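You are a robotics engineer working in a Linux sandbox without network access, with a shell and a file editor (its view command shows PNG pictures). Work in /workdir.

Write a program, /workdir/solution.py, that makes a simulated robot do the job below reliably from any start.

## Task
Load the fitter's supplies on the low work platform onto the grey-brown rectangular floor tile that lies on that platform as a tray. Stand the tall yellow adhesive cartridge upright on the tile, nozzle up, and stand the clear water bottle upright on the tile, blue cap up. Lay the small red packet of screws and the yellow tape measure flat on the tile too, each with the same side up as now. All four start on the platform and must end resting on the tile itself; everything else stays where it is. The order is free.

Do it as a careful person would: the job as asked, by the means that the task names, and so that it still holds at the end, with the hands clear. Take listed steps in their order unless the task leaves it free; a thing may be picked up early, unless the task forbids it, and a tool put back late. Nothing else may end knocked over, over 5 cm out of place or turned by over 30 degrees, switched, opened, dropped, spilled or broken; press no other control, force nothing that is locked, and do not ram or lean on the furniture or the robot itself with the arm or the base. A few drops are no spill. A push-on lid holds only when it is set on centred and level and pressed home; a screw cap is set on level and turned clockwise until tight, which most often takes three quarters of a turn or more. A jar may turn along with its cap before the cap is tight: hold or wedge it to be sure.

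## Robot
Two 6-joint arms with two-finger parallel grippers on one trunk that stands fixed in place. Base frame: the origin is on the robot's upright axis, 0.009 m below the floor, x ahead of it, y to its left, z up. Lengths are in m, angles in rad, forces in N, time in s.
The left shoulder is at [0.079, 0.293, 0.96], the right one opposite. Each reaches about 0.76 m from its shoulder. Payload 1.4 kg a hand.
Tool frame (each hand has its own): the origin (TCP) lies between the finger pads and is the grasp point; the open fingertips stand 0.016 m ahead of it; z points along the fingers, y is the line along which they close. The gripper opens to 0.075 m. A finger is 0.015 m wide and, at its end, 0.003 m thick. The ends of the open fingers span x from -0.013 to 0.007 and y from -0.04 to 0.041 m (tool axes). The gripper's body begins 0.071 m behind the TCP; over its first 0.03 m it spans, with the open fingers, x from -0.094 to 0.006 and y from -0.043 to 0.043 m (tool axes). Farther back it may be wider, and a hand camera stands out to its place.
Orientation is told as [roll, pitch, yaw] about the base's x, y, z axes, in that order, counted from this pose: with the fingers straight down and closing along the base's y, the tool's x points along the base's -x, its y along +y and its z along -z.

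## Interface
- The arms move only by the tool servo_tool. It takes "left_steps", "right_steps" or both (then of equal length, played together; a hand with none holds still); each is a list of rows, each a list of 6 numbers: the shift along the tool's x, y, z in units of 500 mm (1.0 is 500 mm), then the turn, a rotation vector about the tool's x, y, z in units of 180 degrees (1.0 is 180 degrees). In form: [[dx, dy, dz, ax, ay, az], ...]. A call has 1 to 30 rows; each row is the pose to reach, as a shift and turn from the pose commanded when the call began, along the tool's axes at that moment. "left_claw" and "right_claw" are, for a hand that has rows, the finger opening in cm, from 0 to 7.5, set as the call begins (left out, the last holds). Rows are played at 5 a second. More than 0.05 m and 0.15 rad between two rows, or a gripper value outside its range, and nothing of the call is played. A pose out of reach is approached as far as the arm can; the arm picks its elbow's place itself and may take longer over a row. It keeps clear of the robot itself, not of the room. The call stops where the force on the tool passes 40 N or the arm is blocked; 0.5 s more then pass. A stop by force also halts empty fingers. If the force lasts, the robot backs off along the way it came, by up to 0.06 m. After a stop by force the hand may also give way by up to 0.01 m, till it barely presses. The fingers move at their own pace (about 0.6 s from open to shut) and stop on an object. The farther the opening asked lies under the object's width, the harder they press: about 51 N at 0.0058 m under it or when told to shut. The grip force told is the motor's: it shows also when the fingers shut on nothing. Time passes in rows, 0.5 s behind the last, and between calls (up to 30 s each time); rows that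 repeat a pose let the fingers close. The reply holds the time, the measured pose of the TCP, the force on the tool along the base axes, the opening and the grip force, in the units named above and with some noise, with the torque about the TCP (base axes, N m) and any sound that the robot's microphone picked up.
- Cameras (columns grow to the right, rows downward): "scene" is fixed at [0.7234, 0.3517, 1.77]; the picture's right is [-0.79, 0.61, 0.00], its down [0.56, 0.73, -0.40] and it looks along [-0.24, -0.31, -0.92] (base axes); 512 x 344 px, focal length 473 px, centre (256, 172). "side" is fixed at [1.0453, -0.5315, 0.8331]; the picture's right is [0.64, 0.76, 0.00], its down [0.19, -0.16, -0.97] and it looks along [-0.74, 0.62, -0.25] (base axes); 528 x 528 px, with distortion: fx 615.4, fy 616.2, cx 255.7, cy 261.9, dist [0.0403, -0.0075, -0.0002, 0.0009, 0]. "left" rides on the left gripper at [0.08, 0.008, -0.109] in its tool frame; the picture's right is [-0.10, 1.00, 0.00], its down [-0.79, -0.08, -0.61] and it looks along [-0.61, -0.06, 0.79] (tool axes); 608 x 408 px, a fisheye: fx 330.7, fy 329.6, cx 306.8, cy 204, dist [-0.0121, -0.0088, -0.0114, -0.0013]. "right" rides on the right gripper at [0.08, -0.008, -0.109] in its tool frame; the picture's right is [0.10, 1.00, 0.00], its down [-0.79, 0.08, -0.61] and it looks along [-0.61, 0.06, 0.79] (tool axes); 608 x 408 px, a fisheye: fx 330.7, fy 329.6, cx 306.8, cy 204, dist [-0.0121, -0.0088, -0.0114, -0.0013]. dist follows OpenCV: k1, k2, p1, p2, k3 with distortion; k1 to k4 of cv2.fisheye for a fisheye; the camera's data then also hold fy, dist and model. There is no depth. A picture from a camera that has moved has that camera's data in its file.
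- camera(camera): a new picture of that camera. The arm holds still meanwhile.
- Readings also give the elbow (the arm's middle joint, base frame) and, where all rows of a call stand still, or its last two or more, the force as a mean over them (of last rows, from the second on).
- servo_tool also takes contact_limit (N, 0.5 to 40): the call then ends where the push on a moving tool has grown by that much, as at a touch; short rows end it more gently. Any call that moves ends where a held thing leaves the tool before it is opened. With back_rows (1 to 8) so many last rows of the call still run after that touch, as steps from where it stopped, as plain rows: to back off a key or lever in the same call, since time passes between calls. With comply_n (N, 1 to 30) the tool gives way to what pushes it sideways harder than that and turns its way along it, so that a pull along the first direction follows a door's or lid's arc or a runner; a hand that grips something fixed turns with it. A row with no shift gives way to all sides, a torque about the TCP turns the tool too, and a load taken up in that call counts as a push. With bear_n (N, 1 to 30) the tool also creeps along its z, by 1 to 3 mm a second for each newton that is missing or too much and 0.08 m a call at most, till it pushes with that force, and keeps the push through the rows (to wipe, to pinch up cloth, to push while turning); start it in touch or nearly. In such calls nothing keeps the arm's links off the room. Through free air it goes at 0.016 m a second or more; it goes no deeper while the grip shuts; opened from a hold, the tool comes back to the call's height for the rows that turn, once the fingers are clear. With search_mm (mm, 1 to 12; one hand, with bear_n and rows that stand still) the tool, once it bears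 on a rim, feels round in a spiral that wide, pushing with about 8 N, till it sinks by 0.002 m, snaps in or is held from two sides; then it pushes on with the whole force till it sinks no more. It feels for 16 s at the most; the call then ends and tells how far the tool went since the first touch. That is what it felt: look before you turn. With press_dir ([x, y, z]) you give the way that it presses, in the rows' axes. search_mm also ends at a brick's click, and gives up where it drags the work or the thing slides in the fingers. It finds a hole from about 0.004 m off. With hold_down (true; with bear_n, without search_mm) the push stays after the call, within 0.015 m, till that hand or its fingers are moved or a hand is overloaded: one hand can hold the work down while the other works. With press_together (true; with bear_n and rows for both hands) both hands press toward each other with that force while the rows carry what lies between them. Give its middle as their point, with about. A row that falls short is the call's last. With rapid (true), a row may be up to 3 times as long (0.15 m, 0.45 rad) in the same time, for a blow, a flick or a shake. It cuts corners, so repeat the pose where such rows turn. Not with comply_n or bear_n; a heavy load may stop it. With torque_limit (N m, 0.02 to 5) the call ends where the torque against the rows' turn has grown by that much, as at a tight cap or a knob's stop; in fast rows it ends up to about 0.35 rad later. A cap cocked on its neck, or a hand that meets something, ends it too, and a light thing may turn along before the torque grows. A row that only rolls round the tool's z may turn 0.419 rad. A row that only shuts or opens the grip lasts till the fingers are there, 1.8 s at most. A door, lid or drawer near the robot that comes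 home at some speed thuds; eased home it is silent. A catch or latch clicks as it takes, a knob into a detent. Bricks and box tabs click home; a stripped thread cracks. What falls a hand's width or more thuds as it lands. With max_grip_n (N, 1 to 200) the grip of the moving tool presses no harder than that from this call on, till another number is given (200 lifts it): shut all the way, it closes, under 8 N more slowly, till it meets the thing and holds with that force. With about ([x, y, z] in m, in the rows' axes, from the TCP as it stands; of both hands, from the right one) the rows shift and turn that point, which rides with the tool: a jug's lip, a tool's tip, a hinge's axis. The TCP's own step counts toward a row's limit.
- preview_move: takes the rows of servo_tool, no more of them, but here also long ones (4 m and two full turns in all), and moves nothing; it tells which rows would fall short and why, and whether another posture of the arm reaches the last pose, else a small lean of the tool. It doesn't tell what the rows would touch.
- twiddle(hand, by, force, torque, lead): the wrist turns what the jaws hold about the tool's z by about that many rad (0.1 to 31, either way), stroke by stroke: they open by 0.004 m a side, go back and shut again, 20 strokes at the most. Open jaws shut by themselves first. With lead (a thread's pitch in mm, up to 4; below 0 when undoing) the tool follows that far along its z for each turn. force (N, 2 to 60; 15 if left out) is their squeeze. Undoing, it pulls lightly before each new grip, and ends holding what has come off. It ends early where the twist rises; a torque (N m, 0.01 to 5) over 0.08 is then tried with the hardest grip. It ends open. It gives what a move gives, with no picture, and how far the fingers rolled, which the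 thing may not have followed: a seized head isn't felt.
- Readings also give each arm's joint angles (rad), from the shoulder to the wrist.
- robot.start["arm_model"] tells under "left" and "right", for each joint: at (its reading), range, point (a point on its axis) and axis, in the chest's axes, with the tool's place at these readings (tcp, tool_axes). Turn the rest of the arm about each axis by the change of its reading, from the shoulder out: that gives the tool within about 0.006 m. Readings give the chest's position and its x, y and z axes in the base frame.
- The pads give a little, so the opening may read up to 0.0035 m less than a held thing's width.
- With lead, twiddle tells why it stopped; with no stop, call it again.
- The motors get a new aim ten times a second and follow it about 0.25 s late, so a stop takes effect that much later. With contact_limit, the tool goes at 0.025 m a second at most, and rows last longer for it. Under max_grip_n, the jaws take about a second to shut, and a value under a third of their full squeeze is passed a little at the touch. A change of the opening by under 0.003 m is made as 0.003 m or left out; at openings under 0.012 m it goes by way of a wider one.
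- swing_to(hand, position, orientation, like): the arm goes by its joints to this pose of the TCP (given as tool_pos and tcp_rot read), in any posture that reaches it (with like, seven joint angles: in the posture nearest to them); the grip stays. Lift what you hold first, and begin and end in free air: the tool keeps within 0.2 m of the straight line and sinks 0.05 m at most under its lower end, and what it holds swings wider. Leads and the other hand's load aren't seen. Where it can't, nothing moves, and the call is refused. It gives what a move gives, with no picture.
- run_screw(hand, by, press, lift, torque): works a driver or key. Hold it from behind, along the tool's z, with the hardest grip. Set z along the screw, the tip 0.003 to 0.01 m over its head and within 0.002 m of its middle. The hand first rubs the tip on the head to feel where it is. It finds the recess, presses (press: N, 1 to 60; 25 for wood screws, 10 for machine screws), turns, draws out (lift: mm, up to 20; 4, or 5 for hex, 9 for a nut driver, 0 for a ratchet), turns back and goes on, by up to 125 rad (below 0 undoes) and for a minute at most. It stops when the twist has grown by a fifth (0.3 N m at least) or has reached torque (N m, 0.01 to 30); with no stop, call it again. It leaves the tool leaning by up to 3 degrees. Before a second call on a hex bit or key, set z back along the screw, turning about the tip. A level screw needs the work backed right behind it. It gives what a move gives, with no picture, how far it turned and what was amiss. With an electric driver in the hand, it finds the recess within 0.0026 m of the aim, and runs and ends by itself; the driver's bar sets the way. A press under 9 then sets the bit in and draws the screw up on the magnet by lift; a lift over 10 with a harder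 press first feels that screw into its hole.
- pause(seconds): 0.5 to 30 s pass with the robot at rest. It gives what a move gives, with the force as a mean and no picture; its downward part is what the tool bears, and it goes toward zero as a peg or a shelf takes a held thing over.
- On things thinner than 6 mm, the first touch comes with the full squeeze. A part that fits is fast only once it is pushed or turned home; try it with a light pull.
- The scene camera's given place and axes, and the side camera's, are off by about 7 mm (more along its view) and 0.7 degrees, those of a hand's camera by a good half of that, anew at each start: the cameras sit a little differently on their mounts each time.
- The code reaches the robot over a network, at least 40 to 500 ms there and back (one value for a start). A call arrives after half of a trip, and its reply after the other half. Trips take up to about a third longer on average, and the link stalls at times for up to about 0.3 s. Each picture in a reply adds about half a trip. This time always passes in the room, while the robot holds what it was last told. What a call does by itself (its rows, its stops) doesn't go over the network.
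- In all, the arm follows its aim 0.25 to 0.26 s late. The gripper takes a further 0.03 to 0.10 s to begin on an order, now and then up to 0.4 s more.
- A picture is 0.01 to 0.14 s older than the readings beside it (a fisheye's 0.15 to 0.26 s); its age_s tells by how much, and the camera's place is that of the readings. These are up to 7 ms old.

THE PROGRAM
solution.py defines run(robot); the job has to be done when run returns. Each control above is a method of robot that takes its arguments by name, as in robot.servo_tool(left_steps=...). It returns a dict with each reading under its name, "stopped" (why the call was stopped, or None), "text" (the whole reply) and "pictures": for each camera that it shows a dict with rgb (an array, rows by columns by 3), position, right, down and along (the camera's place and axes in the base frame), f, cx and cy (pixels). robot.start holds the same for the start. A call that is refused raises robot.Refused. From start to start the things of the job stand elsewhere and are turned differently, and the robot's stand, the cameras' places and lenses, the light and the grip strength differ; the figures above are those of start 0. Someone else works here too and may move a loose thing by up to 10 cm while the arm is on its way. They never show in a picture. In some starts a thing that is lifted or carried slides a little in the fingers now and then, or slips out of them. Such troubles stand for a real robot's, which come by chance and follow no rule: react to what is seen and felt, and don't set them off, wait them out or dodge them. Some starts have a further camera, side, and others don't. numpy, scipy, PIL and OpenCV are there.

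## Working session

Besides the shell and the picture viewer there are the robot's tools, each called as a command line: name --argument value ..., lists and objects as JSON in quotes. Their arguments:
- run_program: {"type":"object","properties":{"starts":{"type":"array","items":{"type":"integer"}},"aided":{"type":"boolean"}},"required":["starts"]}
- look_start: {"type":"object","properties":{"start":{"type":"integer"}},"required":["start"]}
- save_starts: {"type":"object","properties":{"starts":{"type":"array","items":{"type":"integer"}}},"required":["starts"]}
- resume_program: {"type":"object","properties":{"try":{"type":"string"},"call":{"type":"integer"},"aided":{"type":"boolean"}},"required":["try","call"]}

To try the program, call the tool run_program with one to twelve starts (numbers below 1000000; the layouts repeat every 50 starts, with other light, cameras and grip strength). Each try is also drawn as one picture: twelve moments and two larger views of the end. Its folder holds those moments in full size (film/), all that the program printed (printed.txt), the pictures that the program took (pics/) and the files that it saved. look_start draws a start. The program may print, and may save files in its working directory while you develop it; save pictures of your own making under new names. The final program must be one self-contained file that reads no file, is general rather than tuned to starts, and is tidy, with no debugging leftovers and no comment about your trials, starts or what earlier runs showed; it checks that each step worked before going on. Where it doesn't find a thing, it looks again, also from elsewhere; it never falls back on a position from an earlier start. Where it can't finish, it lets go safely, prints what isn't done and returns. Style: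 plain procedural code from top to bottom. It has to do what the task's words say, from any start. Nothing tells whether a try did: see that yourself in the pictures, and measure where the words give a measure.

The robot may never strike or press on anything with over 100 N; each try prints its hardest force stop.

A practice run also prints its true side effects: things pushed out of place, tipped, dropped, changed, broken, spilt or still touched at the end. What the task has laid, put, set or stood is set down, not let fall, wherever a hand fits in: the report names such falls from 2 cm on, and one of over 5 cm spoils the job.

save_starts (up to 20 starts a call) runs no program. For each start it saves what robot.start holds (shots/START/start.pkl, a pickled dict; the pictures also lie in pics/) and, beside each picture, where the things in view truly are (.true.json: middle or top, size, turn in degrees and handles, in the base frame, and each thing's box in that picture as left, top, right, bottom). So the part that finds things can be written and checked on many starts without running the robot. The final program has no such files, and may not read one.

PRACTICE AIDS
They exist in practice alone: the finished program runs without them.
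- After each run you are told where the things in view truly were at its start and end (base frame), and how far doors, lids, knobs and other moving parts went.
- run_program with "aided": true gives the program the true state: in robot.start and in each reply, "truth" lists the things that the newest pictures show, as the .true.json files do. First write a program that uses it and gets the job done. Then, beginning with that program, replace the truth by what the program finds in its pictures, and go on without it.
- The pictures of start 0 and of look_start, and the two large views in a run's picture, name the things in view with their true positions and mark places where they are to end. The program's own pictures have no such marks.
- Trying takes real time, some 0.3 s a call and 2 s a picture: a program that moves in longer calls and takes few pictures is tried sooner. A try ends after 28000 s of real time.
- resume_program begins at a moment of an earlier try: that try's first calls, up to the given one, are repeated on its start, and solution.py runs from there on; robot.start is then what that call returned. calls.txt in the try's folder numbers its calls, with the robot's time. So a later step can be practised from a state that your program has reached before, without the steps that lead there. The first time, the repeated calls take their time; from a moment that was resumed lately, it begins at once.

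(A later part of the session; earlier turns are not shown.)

```bash
cd /workdir && ls && wc -l src/*.py && cat src/a_base.py src/b_vision.py
```

```text
D.pkl
D2.pkl
an.py
an1.py
an2.py
an3.py
an4.py
an5.py
build.py
cam0.py
dev.py
devtail.py
e1.py
e10.py
e2.py
e3.py
e4.py
e5.py
e6.py
e7.py
e8.py
e9.py
ed.py
ev.py
exp.py
fing.py
id1.py
id2.py
id3.py
id4.py
id5.py
id6.py
id7.py
kin0.py
lay.pkl
n.sh
ov.py
pe.py
pic.py
pics
rp.py
rp2.py
runs
shots
snap.py
solution.py
src
src_006
src_007
src_008
src_009
start0
starts.pkl
t1.py
t_arm.py
t_arm2.py
t_bit.py
t_c.py
t_deck.py
t_gr.py
t_hold.py
t_miss.py
t_per.py
t_plan.py
t_seq.py
t_sim.py
t_wb.py
tapev.py
tl.py
v
  202 src/a_base.py
  222 src/b_vision.py
  100 src/c_find.py
  369 src/d_world.py
  310 src/e_plan.py
  163 src/f_move.py
  243 src/g_task.py
 1609 total
"""Load the cartridge, the bottle, the screw packet and the tape measure onto the tile.

The program surveys the platform with the scene camera and both hand cameras, which also
calibrates the arms. Then it takes one thing after the other: it plans a grasp and a free
place, closes in under the hand camera, carries the thing low and sets it down by touch.
Poses are 4 x 4 matrices in the base frame; lengths are in metres.
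"""
import functools
import itertools

import cv2
import numpy as np
from scipy import ndimage
from scipy.spatial import cKDTree
from scipy.spatial.transform import Rotation

HANDS = ("right", "left")
SIDE = {"left": 1.0, "right": -1.0}
THINGS = ("tape", "cartridge", "bottle", "packet")
TALL = ("cartridge", "bottle")

# Sizes along each thing's own x, y and z; its origin is the middle of its underside.
SIZE = {
    "deck": (0.315, 0.605, 0.0),
    "tile": (0.150, 0.260, 0.008),
    "tape": (0.069, 0.069, 0.036),
    "packet": (0.075, 0.050, 0.026),
    "cartridge": (0.047, 0.047, 0.230),
    "bottle": (0.062, 0.062, 0.220),
}
WEIGHT = {"tape": 2.4, "packet": 1.4, "cartridge": 4.2, "bottle": 5.2}  # N
# Heights and radii of the round things.
PROFILE = {
    "cartridge": ([0.0, 0.215, 0.216, 0.230], [0.0235, 0.0235, 0.008, 0.008]),
    "bottle": ([0.0, 0.152, 0.200, 0.220], [0.031, 0.031, 0.015, 0.015]),
}
# The impact driver as it lies on its side, in boxes: x, y, length, width and the height of the top.
DRIVER = {"bit": (-0.027, 0.0, 0.032, 0.006, 0.032), "chuck": (0.004, 0.0, 0.030, 0.020, 0.038),
          "head": (0.075, 0.0, 0.106, 0.054, 0.058), "handle": (0.076, 0.075, 0.044, 0.096, 0.048)}
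# The part of the room in which the platform is sought: x range, y range and rough height.
WORK_X, WORK_Y, WORK_Z = (0.18, 0.82), (-0.52, 0.54), 0.50
CELL = 0.005  # of the grids that are laid over it

FINGERS_DOWN = np.diag([-1.0, 1.0, -1.0])
FULL_OPENING = 0.075
# A finger's outline as its hand camera sees it: tool x, distance outside the pad, tool z.
FINGER_OUTLINE = np.array([
    [-0.0344, 0.0, -0.0238], [-0.0229, 0.0, -0.0054], [-0.0092, 0.0, 0.0120],
    [-0.0027, 0.0, 0.0158], [0.0060, 0.0, 0.0131], [0.0060, 0.0021, 0.0132],
    [0.0060, 0.0068, -0.0131], [0.0060, 0.0102, -0.0216], [0.0060, 0.0162, -0.0356],
    [0.0060, 0.0217, -0.0491], [0.0060, 0.0229, -0.0539], [0.0060, 0.0225, -0.0678]])


# ---------------------------------------------------------------- geometry

def frame(position, axes=np.eye(3)):
    pose = np.eye(4)
    pose[:3, :3], pose[:3, 3] = axes, position
    return pose


def turn(vector):
    return cv2.Rodrigues(np.array(vector, float))[0]


def upright(position, yaw=0.0):
    return frame(position, turn([0, 0, yaw]))


def yaw_of(pose):
    """Heading of a thing or a tool, told by its y axis."""
    return np.arctan2(-pose[0, 1], pose[1, 1])


def apply(pose, points):
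    return np.asarray(points, float) @ pose[:3, :3].T + pose[:3, 3]


def nudge(pose, change):
    """Shift a pose by change[:3] and turn it about its own origin by change[3:], in base axes."""
    return frame(pose[:3, 3] + change[:3], turn(change[3:]) @ pose[:3, :3])


def shifted(pose, shift):
    return frame(pose[:3, 3] + shift, pose[:3, :3])


def difference(start, end):
    """The change that nudges start into end."""
    twist = Rotation.from_matrix(end[:3, :3] @ start[:3, :3].T).as_rotvec()
    return np.r_[end[:3, 3] - start[:3, 3], twist]


def ramp(value, low, high):
    return np.clip((value - low) / (high - low), 0, 1)


def grid(*ranges):
    return np.stack(np.meshgrid(*ranges, indexing="ij"), -1)


def spaced(length, step=0.005):
    """Evenly spaced numbers that span a length, centred on zero."""
    return np.linspace(-length / 2, length / 2, round(length / step) + 1)


def arc(radius, height, angles):
    angles = np.asarray(angles, float)
    return np.c_[radius * np.cos(angles), radius * np.sin(angles), np.full(len(angles), height)]


def circle(radius, height, count=36):
    return arc(radius, height, np.arange(count) * 2 * np.pi / count)


def corners(length, width, *heights):
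    return grid([-length / 2, length / 2], [-width / 2, width / 2], heights).reshape(-1, 3)


def rounded_block(side, height):
    """Surface points of a square block with well rounded edges (a superellipsoid)."""
    ring = circle(1.0, 0.0, 40)
    ring /= np.sum(abs(ring) ** 6.9, 1, keepdims=True) ** (1 / 6.9)
    section = arc(1.0, 0.0, np.linspace(-1.15, 1.15, 9))
    section /= np.sum(abs(section) ** 4.4, 1, keepdims=True) ** (1 / 4.4)
    return np.vstack([ring * out * side / 2 + [0, 0, (1 + up) * height / 2] for out, up, _ in section])


def tool_pose(position, yaw, tilt, lean=0.0):
    """Fingers down, tilted forward by tilt, leant sideways by lean and headed along yaw."""
    return frame(position, turn([0, 0, yaw]) @ turn([lean, 0, 0]) @ turn([0, -tilt, 0]) @ FINGERS_DOWN)


def between(start, end, shares):
    change = difference(start, end)
    return [nudge(start, change * share) for share in shares]


def outside(pose, size, points):
    """How far points lie outside a rectangle, seen from above (negative inside)."""
    local = apply(np.linalg.inv(pose), points)[..., :2]
    return (abs(local) - np.array(size[:2]) / 2).max(-1)


# ---------------------------------------------------------------- arm kinematics

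ARM_BASE = np.array([0.06, 0.30, 0.96])
SHOULDER_OUT, UPPER_ARM, FOREARM, FOREARM_BEND, WRIST_LINK = 0.02, 0.264, 0.2522, 0.2402, 0.074
WRIST_IN_TOOL = np.array([-0.044, 0.0, -0.1663])
HAND_MIDDLE = np.array([-0.035, 0.0, -0.10])
JOINT_SAG = np.array([0.0, 0.032, -0.015, 0.06, 0.23, 0.0])  # rad for each metre that the hand overhangs a joint


def bearing(hand, position):
    """Direction from an arm's base to a place."""
    return np.arctan2(position[1] - SIDE[hand] * ARM_BASE[1], position[0] - ARM_BASE[0])


def posture(hand, tools):
    """Joint places and axes for one or many tool poses, and how far inside its reach the arm is."""
    base = ARM_BASE * [1, SIDE[hand], 1]
    up = np.array([0.0, 0.0, 1.0])
    along = tools[..., :3, 2]
    wrist = tools[..., :3, 3] + tools[..., :3, :3] @ WRIST_IN_TOOL
    out = (wrist - base) * [1, 1, 0]
    out = out / np.linalg.norm(out, axis=-1, keepdims=True)
    across = np.cross(up, out)
    pitch = np.arctan2(-along[..., 2], np.sum(along * out, -1))
    link = out * np.cos(pitch)[..., None] - up * np.sin(pitch)[..., None]
    shoulder, knuckle = base + SHOULDER_OUT * out, wrist - WRIST_LINK * link
    span = np.linalg.norm(knuckle - shoulder, axis=-1)
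    dip = np.arctan2(shoulder[..., 2] - knuckle[..., 2], np.sum((knuckle - shoulder) * out, -1))
    excess = UPPER_ARM ** 2 - FOREARM ** 2
    upper = dip - np.arccos(np.clip((span ** 2 + excess) / (2 * span * UPPER_ARM), -1, 1))
    fore = dip + np.arccos(np.clip((span ** 2 - excess) / (2 * span * FOREARM), -1, 1))
    elbow = shoulder + UPPER_ARM * (out * np.cos(upper)[..., None] - up * np.sin(upper)[..., None])
    swivel = np.cross(link, across)
    roll = np.arccos(np.clip(-np.sum(swivel * tools[..., :3, 0], -1), -1, 1))
    spare_angle = np.min([0.489 - upper, 1.536 - abs(pitch - fore - FOREARM_BEND), 2.059 - roll,
                          3.054 - FOREARM_BEND - fore + upper], axis=0)
    return {"points": [base, shoulder, elbow, knuckle, wrist, wrist],
            "axes": [up, across, across, across, swivel, along],
            "spare": np.minimum(UPPER_ARM + FOREARM - span, 0.1 * spare_angle)}


def jacobian(hand, tool):
    """How the tool's pose changes with the angle of each joint."""
    arm = posture(hand, tool)
    return np.transpose([np.r_[np.cross(axis, tool[:3, 3] - point), axis]
                         for point, axis in zip(arm["points"], arm["axes"])])


def error_basis(hand, tool, backlash):
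    """How the tool's pose changes with an offset in each joint, the joints' sag, the first joint's play, and a shift
    and a turn of the whole arm; backlash tells, from -1 to 1, on which side of its play the first joint is."""
    joints = jacobian(hand, tool)
    overhang = -(joints[:3].T + np.cross(joints[3:].T, tool[:3, :3] @ HAND_MIDDLE))[:, 2]
    whole = np.eye(6)
    whole[:3, 3:] = np.cross(np.eye(3), tool[:3, 3] - [0.41, 0.30 * SIDE[hand], 0.70]).T
    return np.c_[joints, joints @ (JOINT_SAG * overhang), -joints[:, 0] * backlash, whole]


# ---------------------------------------------------------------- pictures

def camera_pose(picture):
    axes = np.transpose([picture["right"], picture["down"], picture["along"]])
    return frame(picture["position"], Rotation.from_matrix(axes).as_matrix())


def white_balance(picture):
    """Channel gains that bring the room's near-grey surfaces to one tint in every camera."""
    rgb = picture["rgb"].reshape(-1, 3).astype(float) + 1
    grey = rgb[(rgb.max(1) < 1.4 * rgb.min(1)) & (rgb.min(1) > 55) & (rgb.max(1) < 240)]
    if len(grey) < 1000:
        return np.ones(3)
    return np.clip([1.08, 1.0, 0.93] / np.median(grey / grey[:, 1:2], axis=0), 0.8, 1.25)


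def make_view(picture, gains):
    """A picture with, for each colour, a membership map and a contrast map for finding edges."""
    rgb = (picture["rgb"] * gains).astype(np.float32)
    r, g, b = cv2.split(cv2.GaussianBlur(rgb, (0, 0), 0.8) + 3)
    green, blue = g / r, b / g
    yellow = ramp(green - blue, 0.17, 0.30) * ramp(green, 0.60, 0.68) * ramp(blue, 0.70, 0.58)
    grey = ramp(b / r, 0.56, 0.70)
    colours = {
        "yellow": (yellow, g - 1.2 * b),
        "disc": (1 - yellow, 1.2 * b - g),
        "red": (ramp(green, 0.60, 0.48) * ramp(blue - green, 0.08, 0.20), r - 1.6 * g),
        "blue": (ramp(b / r, 1.35, 1.9) * ramp(b - r, 8, 20), b - r),
        "grey": (grey * ramp(g, 30, 45), b),
        "wood": ((1 - grey) * ramp(green, 0.92, 0.84), r - b),
        "dark": (ramp(r, 110, 70), -80 * np.log(r + 60)),
    }
    return {"pose": camera_pose(picture), "colours": colours, "light": g,
            "focal": np.array([picture["f"], picture.get("fy", picture["f"])]),
            "centre": np.array([picture["cx"], picture["cy"]]) - 0.5,
            "fisheye": picture.get("model") == "fisheye", "dist": picture.get("dist", [0, 0]),
            "open": np.pad(np.ones(np.subtract(g.shape, 4), np.float32), 2), "edges": {}}


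def project(view, points, camera=None):
    camera = view["pose"] if camera is None else camera
    local = (points - camera[:3, 3]) @ camera[:3, :3]
    off_axis = np.hypot(local[..., 0], local[..., 1]) + 1e-12
    if view["fisheye"]:
        radius, terms = np.minimum(np.arctan2(off_axis, local[..., 2]), 1.35), view["dist"][:4]
    else:
        radius, terms = np.minimum(off_axis / np.maximum(local[..., 2], 1e-6), 1.5), view["dist"][:2]
    radius = radius * (1 + sum(k * radius ** (2 * i + 2) for i, k in enumerate(terms)))
    return local[..., :2] * (radius / off_axis)[..., None] * view["focal"] + view["centre"]


def sample(image, pixels):
    return ndimage.map_coordinates(image, [pixels[..., 1], pixels[..., 0]], order=1, mode="nearest")


def finger_outlines(opening):
    finger = FINGER_OUTLINE + [0, opening / 2, 0]
    return [finger, finger * [1, -1, 1]]


def mask_hand(view, tool, opening):
    """Mark what the hand's own fingers and body cover in its camera's picture."""
    covered = np.zeros(view["open"].shape, np.uint8)
    for finger in finger_outlines(opening):
        outline = np.vstack([finger, finger[-1] - [0.09, 0, 0], finger[0] - [0.05, 0, 0.03]])
        cv2.fillPoly(covered, [project(view, apply(tool, outline)).round().astype(np.int32)], 1)
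    covered[int(project(view, apply(tool, [0.006, 0, -0.056]))[1]):] = 1
    view["open"] = view["open"] * (1 - cv2.dilate(covered, np.ones((7, 7), np.uint8)))


def mask_arm(view, hand, tool):
    """Mark what an arm covers in another camera's picture."""
    chain = [*posture(hand, tool)["points"], *apply(tool, [[0.07, 0, -0.12], [-0.05, 0, -0.08], [0, 0, -0.02]])]
    covered = np.zeros(view["open"].shape, np.uint8)
    for point in np.vstack([np.linspace(start, end, 8) for start, end in zip(chain, chain[1:])]):
        ray = point - view["pose"][:3, 3]
        if ray @ view["pose"][:3, 2] > 0.2 * np.linalg.norm(ray):
            radius = int(0.065 * view["focal"][0] / np.linalg.norm(ray))
            cv2.circle(covered, project(view, point).astype(int).tolist(), radius, 1, -1)
    view["open"] = view["open"] * (1 - covered)


# ---------------------------------------------------------------- outlines and fitting

# Convex parts whose silhouettes are traced: colour and corner points.
PARTS = {
    "tile": [("grey", corners(*SIZE["tile"][:2], 0.0065, SIZE["tile"][2]))],
    "tape": [("yellow", rounded_block(0.070, 0.0364)), ("disc", circle(0.0215, 0.036))],
    "packet": [("red", corners(0.049, 0.045, 0.026))],
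    "bottle": [("blue", np.vstack([circle(0.0147, 0.2075), circle(0.0147, 0.220)]))],
}
SLEEVE = (0.0243, 0.010, 0.2044)  # the cartridge's yellow sleeve: radius, lower and upper end


def silhouette(vertices, eye):
    """The closed outline of a convex body as seen from eye."""
    rays = vertices - eye
    rays /= np.linalg.norm(rays, axis=1, keepdims=True)
    axes = np.linalg.svd(rays.mean(0)[None])[2]
    flat = rays @ axes[1:].T / np.maximum(abs(rays @ axes[0]), 0.02)[:, None]
    order = cv2.convexHull((1000 * flat).astype(np.float32), returnPoints=False)[:, 0]
    return vertices[np.r_[order, order[0]]]


def outlines(name, eye):
    """Colour and outline of each traced part of a thing; eye is in the thing's frame."""
    if name == "fingers":
        return [("dark", finger) for finger in finger_outlines(FULL_OPENING)]
    if name != "cartridge":
        return [(colour, silhouette(vertices, eye)) for colour, vertices in PARTS[name]]
    radius, low, high = SLEEVE
    half = np.arccos(min(radius / np.hypot(eye[0], eye[1]), 0.99))
    angles = np.arctan2(eye[1], eye[0]) + np.linspace(-half, half, 13)
    lower = arc(radius, low, angles)
    return [("yellow", np.vstack([lower, arc(radius, high, angles[::-1]), lower[:1]]))]


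def hidden(eye, points, others):
    """Which points lie behind one of the tall things, seen from eye."""
    covered = np.zeros(points.shape[:-1], bool)
    for name in TALL:
        if name in others:
            to_thing = np.linalg.inv(others[name])
            start = apply(to_thing, points)
            ray = apply(to_thing, eye) - start
            ends = (np.array([0, SIZE[name][2]]) - start[..., 2:]) / (ray[..., 2:] + 1e-9)
            first, last = np.maximum(ends.min(-1), 0), np.minimum(ends.max(-1), 1)
            nearest = -np.sum(start[..., :2] * ray[..., :2], -1) / (np.sum(ray[..., :2] ** 2, -1) + 1e-12)
            passing = start + np.clip(nearest, first, last)[..., None] * ray
            radius = np.interp(passing[..., 2], *PROFILE[name]) + 0.003
            covered |= (first < last) & (np.hypot(passing[..., 0], passing[..., 1]) < radius)
    return covered


def trace(view, name, pose, reach, others):
    """Seek a thing's edges within reach pixels of where the pose puts them.

    Gives, for each edge found, the model point, the pixel and the edge's normal; and how many
    outline points were in sight, of how many in all.
    """
    eye = view["pose"][:3, 3]
    others = {other: place for other, place in others.items() if other != name}
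    offsets = np.arange(-reach - 2, reach + 2.1, 0.5)
    found, in_sight, total = [], 0, 0
    for colour, outline in outlines(name, apply(np.linalg.inv(pose), eye)):
        drawn = project(view, apply(pose, outline))
        run = np.r_[0, np.cumsum(np.linalg.norm(np.diff(drawn, axis=0), axis=1) + 1e-6)]
        count = int(np.clip(run[-1] / 3, 16, 90))
        stations = (np.arange(count) + 0.5) * run[-1] / count
        model, ahead = (np.transpose([np.interp(at, run, column) for column in outline.T])
                        for at in (stations, stations + 0.01 * run[-1] / count))
        pixels = project(view, apply(pose, model))
        normals = (project(view, apply(pose, ahead)) - pixels)[:, ::-1] * [1, -1]
        normals *= np.sign(cv2.contourArea(pixels.astype(np.float32), oriented=True))
        normals /= np.linalg.norm(normals, axis=1, keepdims=True) + 1e-12
        lines = pixels[:, None] + offsets[:, None] * normals[:, None]
        member, contrast = (sample(image, lines) for image in view["colours"][colour])
        unmasked = sample(view["open"], lines) > 0.99
        step = contrast[:, 2:-6] - contrast[:, 6:-2]
        merit = step * (0.1 + member[:, :-8]) * unmasked[:, :-8] * unmasked[:, 8:]
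        if colour not in ("grey", "dark"):
            merit = merit * (1.3 - member[:, 8:])
        rows, best = np.arange(count), merit.argmax(1)
        around = np.clip(best[:, None] + np.arange(-3, 4), 0, step.shape[1] - 1)
        weight = np.maximum(step[rows[:, None], around], 1e-3) ** 4
        offset = np.sum(weight * offsets[4:-4][around], 1) / weight.sum(1)
        middle = len(offsets) // 2
        visible = unmasked[:, middle - 4] & unmasked[:, middle + 4] & ~hidden(eye, apply(pose, model), others)
        good = visible & (merit[rows, best] > 2.5) & (member[rows, best] > 0.3)
        found.append(np.c_[model, pixels + offset[:, None] * normals, normals][good])
        in_sight, total = in_sight + visible.sum(), total + count
    return np.vstack(found), in_sight, total


def misfit(view, edges, pose, camera=None):
    """Distance in pixels of each traced edge from the model's outline."""
    return np.sum((project(view, apply(pose, edges[:, :3]), camera) - edges[:, 3:5]) * edges[:, 5:], 1)


def solve(terms, values, mean, information, scale):
    """Two steps of robust least squares with a Gaussian prior; gives the values and their information.

    Each term is a residual function and the indices of the values that it takes; scale is the size
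    of a good residual.
    """
    for _ in range(2):
        normal, gradient = information.copy(), information @ (values - mean)
        for function, indices in terms:
            residual = function(values[indices])
            slopes = np.array([function(values[indices] + 1e-6 * unit) - residual
                               for unit in np.eye(len(indices))]) / 1e-6
            weighted = slopes / (4 * scale ** 2 * (1 + (residual / (2 * scale)) ** 2) ** 2)
            normal[np.ix_(indices, indices)] += weighted @ slopes.T
            gradient[indices] += weighted @ residual
        values = values - np.linalg.solve(normal, gradient)
    return values, normal


def fit(views, name, guess, spread, slack, others):
    """Fit a thing's pose to its edges, from a guess that is within about slack metres of it.

    Gives the pose, the share of the outline in sight that matches, and how much of it is in sight.
    """
    information = np.diag(1 / np.square(spread))
    change, pose = np.zeros(6), guess
    for share in (1.0, 0.7, 0.4, 0.2, 0.0):
        terms, reaches = [], []
        for view in views:
            distance = np.linalg.norm(view["pose"][:3, 3] - apply(pose, [0, 0, SIZE.get(name, [0] * 3)[2] / 2]))
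            reaches.append(round(np.clip(share * slack * view["focal"][0] / distance, 3, 30)))
            edges = trace(view, name, pose, reaches[-1], others)[0]
            terms.append((lambda c, v=view, e=edges: misfit(v, e, nudge(guess, c)), np.arange(6)))
        change = solve(terms, change, 0.0, information, max(reaches) / 4)[0]
        pose = nudge(guess, change)
    matched, in_sight, shown = 0, 0, 0.0
    for view in views:
        edges, seen, total = trace(view, name, pose, 4, others)
        matched += np.sum(abs(misfit(view, edges, pose)) < 2.0)
        in_sight, shown = in_sight + seen, shown + seen / total
    return pose, matched / max(in_sight, 1), shown
```

```bash
cd /workdir && cat src/d_world.py; cat t_wb.py; cat build.py
```

```text
# What a hand camera sees of a held thing: the colour, its distance from the thing's axis and the heights around it.
HELD_FACE = {"tape": ("yellow", 0.028, -0.008, 0.050), "packet": ("red", 0.015, 0.012, 0.042),
             "cartridge": ("yellow", 0.024, 0.150, 0.220), "bottle": ("blue", 0.010, 0.195, 0.235)}


def colour_profile(view, name, hold, drops):
    """A held thing's colour from bottom to top, as sampled if it had slid down by each of these drops."""
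    colour, radius, low, high = HELD_FACE[name]
    eye = hold @ view["mount"]
    face = grid([radius], np.linspace(-0.008, 0.008, 9), np.arange(low, high, 0.0005))
    face = apply(upright([0, 0, 0], np.arctan2(eye[1, 3], eye[0, 3])), face) - np.outer(drops, [0, 0, 1])[:, None, None]
    profile = sample(view["colours"][colour][0], project(view, face, eye)).mean(1)
    profile -= profile.mean(1, keepdims=True)
    return profile / (np.linalg.norm(profile, axis=1, keepdims=True) + 0.02)


def slide(first, latest, name, hold):
    """How far a held thing has slid down between two views of the hand camera; None if they don't tell."""
    drops = np.arange(-0.004, 0.050 if name == "cartridge" else 0.022, 0.001)
    likeness = colour_profile(latest, name, hold, drops) @ colour_profile(first, name, hold, [0.0])[0]
    return drops[likeness.argmax()] if likeness.max() > 0.7 else None


# ---------------------------------------------------------------- what is known of the world

# One vector with its covariance holds the deck's height, each thing's x, y, height over the deck
# and yaw, each arm's errors (see error_basis) and the error of the scene camera's pose.
PARTS_OF_STATE = {"height": 1, "tile": 4, **dict.fromkeys(THINGS, 4), "right": 14, "left": 14, "scene": 6}
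STATE_SIZE = sum(PARTS_OF_STATE.values())
INDEX = dict(zip(PARTS_OF_STATE, np.split(np.arange(STATE_SIZE), np.cumsum(list(PARTS_OF_STATE.values())))))
HAND_PLAY = [0.001] * 3 + [0.005] * 3  # what is left of a hand's error from picture to picture
BACKLASH = 0.0025  # rad that an arm's first joint turns to either side before the arm follows


def read_tool(reading, hand):
    axes = Rotation.from_euler("xyz", reading[f"{hand}_tcp_rot"]).as_matrix() @ FINGERS_DOWN
    return frame(reading[f"{hand}_tool_pos"], axes)


def set_state(world, key, values, covariance):
    index = INDEX[key]
    world["state"][index] = values
    world["covariance"][index], world["covariance"][:, index] = 0.0, 0.0
    world["covariance"][np.ix_(index, index)] = covariance


def arm_prior(hand):
    """Mean and covariance of an arm's errors: large in angle, but small at the fingertips in front of the arm."""
    places = grid([0.32, 0.50], np.multiply([0.14, 0.46], SIDE[hand]), [0.66, 0.80]).reshape(-1, 3)
    effects = np.vstack([error_basis(hand, tool_pose(place, 0.0, 0.0), 0.0)[:3] for place in places])
    mixing = np.eye(14)
    mixing[8:, :8] = -np.linalg.lstsq(effects[:, 8:], effects[:, :8], rcond=None)[0]
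    spread = mixing * np.r_[0.01, 0.009, 0.014, 0.05, 0.035, 0.07, 0.3, 0.0008, [0.002] * 3, [0.004] * 3]
    return mixing[:, 6:8] @ [1.0, BACKLASH], spread @ spread.T


def new_world(start):
    world = {"reading": start, "state": np.zeros(STATE_SIZE), "covariance": np.eye(STATE_SIZE),
             "poses": {}, "views": [], "mount": {}, "given_mount": {},
             "tried": [], "rests": {name: [] for name in THINGS},
             "drag": dict.fromkeys(HANDS, np.zeros(6)), "load": dict.fromkeys(HANDS, 0.0),
             "backlash": dict.fromkeys(HANDS, 0.0), "lost_reach": dict.fromkeys(HANDS, 0.0),
             "gains": {camera: white_balance(start["pictures"][camera]) for camera in ("scene", *HANDS)}}
    set_state(world, "height", WORK_Z, 0.02 ** 2)
    set_state(world, "scene", 0.0, np.diag(np.square([0.006, 0.006, 0.012, 0.01, 0.01, 0.01])))
    for hand in HANDS:
        set_state(world, hand, *arm_prior(hand))
        mount = np.linalg.inv(read_tool(start, hand)) @ camera_pose(start["pictures"][hand])
        world["mount"][hand] = world["given_mount"][hand] = mount
    return world


def deck_height(world):
    return world["state"][0]


def tool_error(world, hand, tool):
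    return error_basis(hand, tool, world["backlash"][hand]) @ world["state"][INDEX[hand]]


def true_tool(world, hand):
    tool = read_tool(world["reading"], hand)
    return nudge(tool, tool_error(world, hand, tool))


def lost_reach(world, hand):
    """How much of an arm's reach its errors take away."""
    tool = tool_pose([0.55, 0.05 * SIDE[hand], deck_height(world) + 0.05], -0.45 * SIDE[hand], 0.6)
    commanded = nudge(tool, -tool_error(world, hand, tool))
    return max(posture(hand, tool)["spare"] - posture(hand, commanded)["spare"], 0.0)


def spare_reach(world, hand, tools):
    """How far inside its reach an arm is at one or many true tool poses."""
    return posture(hand, np.asarray(tools))["spare"] - world["lost_reach"][hand]


def footprint(name):
    """Discs that outline a thing seen from above: their middles and their radius."""
    if name in TALL:
        return np.zeros((1, 3)), SIZE[name][0] / 2
    radius = 0.006
    middles = grid(*(np.linspace(radius - side / 2, side / 2 - radius, 4) for side in SIZE[name][:2]), [0.0])
    if name == "tape":  # its hook may stand out at any corner
        middles[::3, ::3] *= 1.13
    return np.delete(middles.reshape(-1, 3), [5, 6, 9, 10], 0), radius


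def tile_margins(world, name, pose):
    """How far a thing's outermost and innermost points lie within the tile's edges."""
    middles, radius = footprint(name)
    within = -outside(world["poses"]["tile"], SIZE["tile"], apply(pose, middles))
    return within.min() - radius, within.max() + radius


def set_pose(world, name, pose):
    """Take a thing to be about here, whatever was known of it before."""
    level, doubt = 0.0, 0.0005
    if name != "tile":
        least, most = tile_margins(world, name, pose)
        if least > -0.008:
            level = SIZE["tile"][2]
        elif most > 0.0:
            level, doubt = SIZE["tile"][2] / 2, 0.005
    world["poses"][name] = upright([*pose[:2, 3], deck_height(world) + level], yaw_of(pose))
    set_state(world, name, [*pose[:2, 3], level, yaw_of(pose)],
              np.diag(np.square([0.03, 0.03, doubt, 1e-4 if name in TALL else 0.2])))


def view_pose(view, errors, play):
    if view["camera"] == "scene":
        return nudge(view["given"], errors)
    return nudge(view["tool"], view["basis"] @ errors + play) @ view["mount"]


def take_view(robot, world, camera):
    view = make_view(robot.camera(camera=camera)["pictures"][camera], world["gains"][camera])
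    view.update(camera=camera, given=view["pose"])
    if camera in HANDS:
        tool = view["given"] @ np.linalg.inv(world["given_mount"][camera])
        view.update(tool=tool, basis=error_basis(camera, tool, world["backlash"][camera]), mount=world["mount"][camera])
    view["pose"] = view_pose(view, world["state"][INDEX[camera]], 0.0)
    if camera in HANDS:
        mask_hand(view, view["pose"] @ np.linalg.inv(view["mount"]), world["reading"][f"{camera}_grip_width"])
    for hand in HANDS:
        if hand != camera:
            mask_arm(view, hand, true_tool(world, hand))
    return view


def adjust(world, views, names, reaches, keep=True):
    """Fit the things' places and the cameras' errors together to the edges in these views.

    A view's "seen" may hold, in its camera's frame, where it was found to show a thing: the first
    edges are sought there. With keep, the state's covariance takes in what the views tell.
    """
    size = STATE_SIZE + 6 * len(views)
    mean = np.r_[world["state"], np.zeros(6 * len(views))]
    information = np.diag(np.r_[np.zeros(STATE_SIZE), 1 / np.square(HAND_PLAY * len(views))])
    drift = np.zeros(STATE_SIZE)
    for name in names:
        drift[INDEX[name][:2]] = 0.0005 ** 2
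    information[:STATE_SIZE, :STATE_SIZE] = np.linalg.inv(world["covariance"] + np.diag(drift))
    plays = np.arange(STATE_SIZE, size).reshape(-1, 6)
    placing = np.concatenate([INDEX[key] for key in ("height", *names)])

    def places(part):
        return {name: upright([x, y, part[0] + level], yaw)
                for name, (x, y, level, yaw) in zip(names, part[1:len(placing)].reshape(-1, 4))}

    def residuals(part, view, edges):
        camera = view_pose(view, part[len(placing):-6], part[-6:])
        return np.concatenate([misfit(view, edges[name], pose, camera) for name, pose in places(part).items()])

    values = mean
    for reach in reaches:
        terms = []
        for view, play in zip(views, plays):
            seen = view.pop("seen", {})
            edges = {name: trace(view, name, view["pose"] @ seen[name] if name in seen else world["poses"][name],
                                 4 if name in seen else reach, world["poses"])[0] for name in names}
            terms.append((lambda part, v=view, e=edges: residuals(part, v, e),
                          np.r_[placing, INDEX[view["camera"]], play]))
        values, normal = solve(terms, values, mean, information, reach / 4)
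        world["poses"].update(places(values[placing]))
        for view, play in zip(views, plays):
            view["pose"] = view_pose(view, values[INDEX[view["camera"]]], values[play])
    world["state"] = values[:STATE_SIZE].copy()
    if keep:
        world["covariance"] = np.linalg.inv(normal)[:STATE_SIZE, :STATE_SIZE]


def calibrate_mount(world, hand, view):
    """Learn where a hand's camera really sits from the outline of its open fingers."""
    view["open"] = np.ones_like(view["open"])
    tool = view["pose"] @ np.linalg.inv(view["mount"])
    tool, match, _ = fit([view], "fingers", tool, [0.004] * 6, 0.010, {})
    if match > 0.6:
        world["mount"][hand] = np.linalg.inv(tool) @ view["pose"]
    return match > 0.6


def find_tile(world, view):
    """The tile's pose as one view shows it, or None. A known tile is sought only around its place."""
    cells = level_cells(deck_height(world) + SIZE["tile"][2])
    pixels = project(view, cells)
    grey, wood = ((sample(view["colours"][colour][0], pixels) - 0.5) * sample(view["open"], pixels)
                  for colour in ("grey", "wood"))
    box = (0, 0, *SIZE["tile"])
    layers = [(grey / 2, patch(box, -1.0, -0.02) + patch(box, -0.02, -0.002)), (wood, patch(box, 0.002, 0.02))]
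    near = "tile" not in world["poses"] or np.linalg.norm(cells - world["poses"]["tile"][:3, 3], axis=-1) < 0.13
    top, score = find_pattern(cells, layers, near)
    guess = shifted(top, [0, 0, -SIZE["tile"][2]])
    pose, match, _ = fit([view], "tile", guess, [0.03, 0.03, 0.02, 0.05, 0.05, 0.1], 0.015, world["poses"])
    return pose if score > 0.4 and match > 0.45 else None


def wood_seen(world, points):
    """The share of the recent views that show the deck's wood at or behind these points."""
    wood, seen = 0.0, 0.01
    for view in world["views"]:
        pixels = project(view, points)
        in_sight = sample(view["open"], pixels) * ~hidden(view["pose"][:3, 3], points, view["things"])
        wood, seen = wood + in_sight * sample(view["colours"]["wood"][0], pixels), seen + in_sight
    return wood / seen


def find_deck(world):
    """The pose of the platform's deck: the rectangle around the tile that takes in the most wood."""
    cells = level_cells(deck_height(world))
    near = np.linalg.norm(cells - world["poses"]["tile"][:3, 3], axis=-1) < 0.25
    return find_pattern(cells, [(wood_seen(world, cells) ** 3, patch((0, 0, *SIZE["deck"])))], near)[0]


def driver_points(world):
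    """Points that fill the impact driver, which is found by its outline; none if it doesn't show."""
    cells = level_cells(deck_height(world) + DRIVER["head"][4] / 2)
    beside = [(-0.025, 0.012, 0.03, 0.012), (0.0, 0.022, 0.024, 0.012), (0.033, 0.037, 0.026, 0.012)]
    pattern = (sum(patch((x, side * y, *size)) for x, y, *size in beside for side in (-1, 1)) / 6
               - sum(patch(box) for box in DRIVER.values()) / len(DRIVER))
    on_deck = outside(world["deck"], SIZE["deck"], cells) < 0
    pose, score = find_pattern(cells, [(wood_seen(world, cells), pattern)], on_deck, 360)
    if score < 0.6:
        return np.zeros((0, 3))
    parts = [grid(x + spaced(length + 0.008), y + spaced(width), top / 2 + spaced(top)).reshape(-1, 3)
             for x, y, length, width, top in DRIVER.values()]
    return apply(upright([*pose[:2, 3], deck_height(world)], yaw_of(pose)), np.vstack(parts))


def calibrate(world, views):
    """Bring the first views into agreement, by the tile and then by all the things."""
    usable = []
    for view in views:
        tile = find_tile(world, view)
        if tile is not None:
            view["seen"] = {"tile": np.linalg.inv(view["pose"]) @ tile}
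            usable.append(view)
    if len({view["camera"] for view in usable}) < 3:
        return False
    adjust(world, usable, ["tile"], (100, 16, 10, 6, 4), keep=False)
    for view in views:
        if not any(view is other for other in usable):
            view["pose"] = view_pose(view, world["state"][INDEX[view["camera"]]], 0.0)
    for reaches in ((8, 6, 4), (5, 3, 3)):
        for name in ("bottle", "cartridge", "tape", "packet"):
            pose = find_thing(views, name, deck_height(world), world["poses"])
            if pose is not None:
                set_pose(world, name, pose)
        adjust(world, views, list(world["poses"]), reaches, keep=reaches[-1] == 3)
    world["views"] = [{**view, "things": dict(world["poses"])} for view in views]
    return True


def displacement(name, before, after):
    """The shift and the turn between two poses of a thing, less what its symmetry hides."""
    change = difference(before, after)
    period = np.pi / 2 if name == "tape" else np.pi
    return change[:3], 0.0 if name in TALL else (change[5] + period / 2) % period - period / 2


def looks_moved(view, name, expected, pose):
    """Whether a pose found in one view is farther from the expected one than that view's errors explain."""
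    shift, twist = displacement(name, expected, pose)
    sight = apply(expected, [0, 0, SIZE[name][2]]) - view["pose"][:3, 3]
    across = np.linalg.norm(np.cross(shift, sight)) / np.linalg.norm(sight)
    return max(across, 0.3 * np.linalg.norm(shift), 0.8 * SIZE[name][0] * abs(twist)) > 0.008


def share_in_sight(view, name, pose, others):
    """How much of a thing's outline a view can show; none if it meets the coloured face at too flat an angle."""
    sight = view["pose"][:3, 3] - apply(pose, [0, 0, SIZE[name][2]])
    steepness = sight[2] / np.linalg.norm(sight)
    if (name == "cartridge" and steepness > 0.985) or (name == "packet" and steepness < 0.25):
        return 0.0
    _, in_sight, total = trace(view, name, pose, 3, others)
    return in_sight / total


def track(world, view, name):
    """Where a view shows a known thing, or None. A thing that has moved is followed, one that is gone forgotten."""
    poses, expected = world["poses"], world["poses"][name]
    share = share_in_sight(view, name, expected, poses)
    if share < 0.25:
        return None
    pose, match, _ = fit([view], name, expected, standing_spread(name), 0.009, poses)
    if match > (0.4 if name == "tile" else 0.6) and not looks_moved(view, name, expected, pose):
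        return pose
    if name == "tile":
        pose = find_tile(world, view) if view["camera"] == "scene" else None
    else:
        pose = find_thing([view], name, deck_height(world) + 0.003, poses, near=expected)
    if pose is None:
        if name != "tile" and share > 0.6 and match < 0.35 and presence([view], name, expected[:3, 3], {}) < 0.1:
            del poses[name]
        return None
    pose = upright(pose[:3, 3], yaw_of(expected) + displacement(name, expected, pose)[1])
    if looks_moved(view, name, expected, pose):
        set_pose(world, name, pose)
    return pose


def update(world, view):
    """Track every known thing in a new view and adjust. Gives the things that it shows, in the camera's frame."""
    found = {}
    for name in ("tile", "bottle", "cartridge", "tape", "packet"):
        pose = track(world, view, name) if name in world["poses"] else None
        if pose is not None:
            found[name] = np.linalg.inv(view["pose"]) @ pose
    if found:
        view["seen"] = dict(found)
        adjust(world, [view], list(found), (16, 5, 3))
    return found


def look(robot, world, camera):
    """Take a picture and learn from it. The view's "shows" holds the things as this camera sees them."""
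    view = take_view(robot, world, camera)
    found = update(world, view)
    eye = view_pose(view, world["state"][INDEX[camera]], 0.0)
    view.update(shows={name: eye @ pose for name, pose in found.items()}, things=dict(world["poses"]))
    return view


def clutter(world):
    """Points that fill what else lies on the deck: where no recent view shows the bare deck or tile."""
    sides = [spaced(side - 0.035, CELL) for side in SIZE["deck"][:2]]
    levels = np.arange(0.012, 0.08, 0.008)
    space = apply(world["deck"], grid(*sides, levels))
    points = space[:, :, 1:3]
    suspect, free = np.zeros(points.shape[:-1], bool), np.zeros(points.shape[:-1], bool)
    for view in world["views"]:
        eye, pixels = view["pose"][:3, 3], project(view, points)
        ground = eye + (points - eye) * (eye[2] - deck_height(world)) / (eye[2] - points[..., 2:])
        telling = ((sample(view["open"], pixels) > 0.99) & ~hidden(eye, ground, view["things"])
                   & (outside(world["deck"], SIZE["deck"], ground) < -0.008))
        known = np.max([view["colours"][colour][0] for colour in ("wood", "yellow", "red")], 0)
        plain = ((sample(cv2.GaussianBlur(known, (0, 0), 1.0), pixels) > 0.6)
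                 | (outside(world["poses"]["tile"], SIZE["tile"], ground) < 0.010)
                 & (sample(view["colours"]["grey"][0], pixels) > 0.2))
        free |= telling & plain
        suspect |= telling & ~plain
    for name, pose in world["poses"].items():
        free |= outside(pose, SIZE[name], points) < 0.004
    labels, _ = ndimage.label((suspect & ~free).any(2))
    taken = (labels > 0) & (np.bincount(labels.ravel())[labels] > 30)
    heights = taken * (0.036 + CELL * ndimage.distance_transform_edt(taken))
    return np.vstack([space[levels < heights[..., None]], driver_points(world)])


from an import *
f='runs/009_start56';L,N,TS=load(f);w=new_world(L[0][2]);print(w['gains'])
v=make_view(L[5][2]['pictures']['scene'],w['gains']['scene']);print(find_tile(w,v),read_tool(L[8][2],'right')[:3,3])
S=[(f[5:],pickle.load(open(f+'/log.pkl','rb'))[0][2]) for f in sorted(glob.glob('runs/00[789]_start[56]?'))]+[(f,pickle.load(open(f+'/start.pkl','rb'))) for f in sorted(glob.glob('shots/*'))]
pickle.dump(S,open('starts.pkl','wb'))
for n,s in S:
    o=n
    for c in('scene','right','left'):
        rgb=s['pictures'][c]['rgb'].reshape(-1,3).astype(float)+1;ok=(rgb.min(1)>55)&(rgb.max(1)<240);g=rgb[(rgb.max(1)<1.4*rgb.min(1))&ok]
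        o+=' | %.2f %s %s'%(len(g)/ok.sum(),np.median(g/g[:,1:2],0)[::2].round(2),np.median(rgb[ok]/rgb[ok][:,1:2],0)[::2].round(2))
    print(o)
import glob,sys
s=''.join(open(f).read() for f in sorted(glob.glob('/workdir/src/*.py'))).rstrip('\n')+'\n'
W="first_survey calibrate_mount survey look plan_next reach carry carry_path transfer descend set_grip unfinished slide take deliver right_up find_fallen".split()
if 'final' not in sys.argv: s+=open('/workdir/devtail.py').read().replace('WRAPPED',repr(W))
open('/workdir/solution.py','w').write(s);compile(s,'s','exec');print(len(s.splitlines()),'lines')
```

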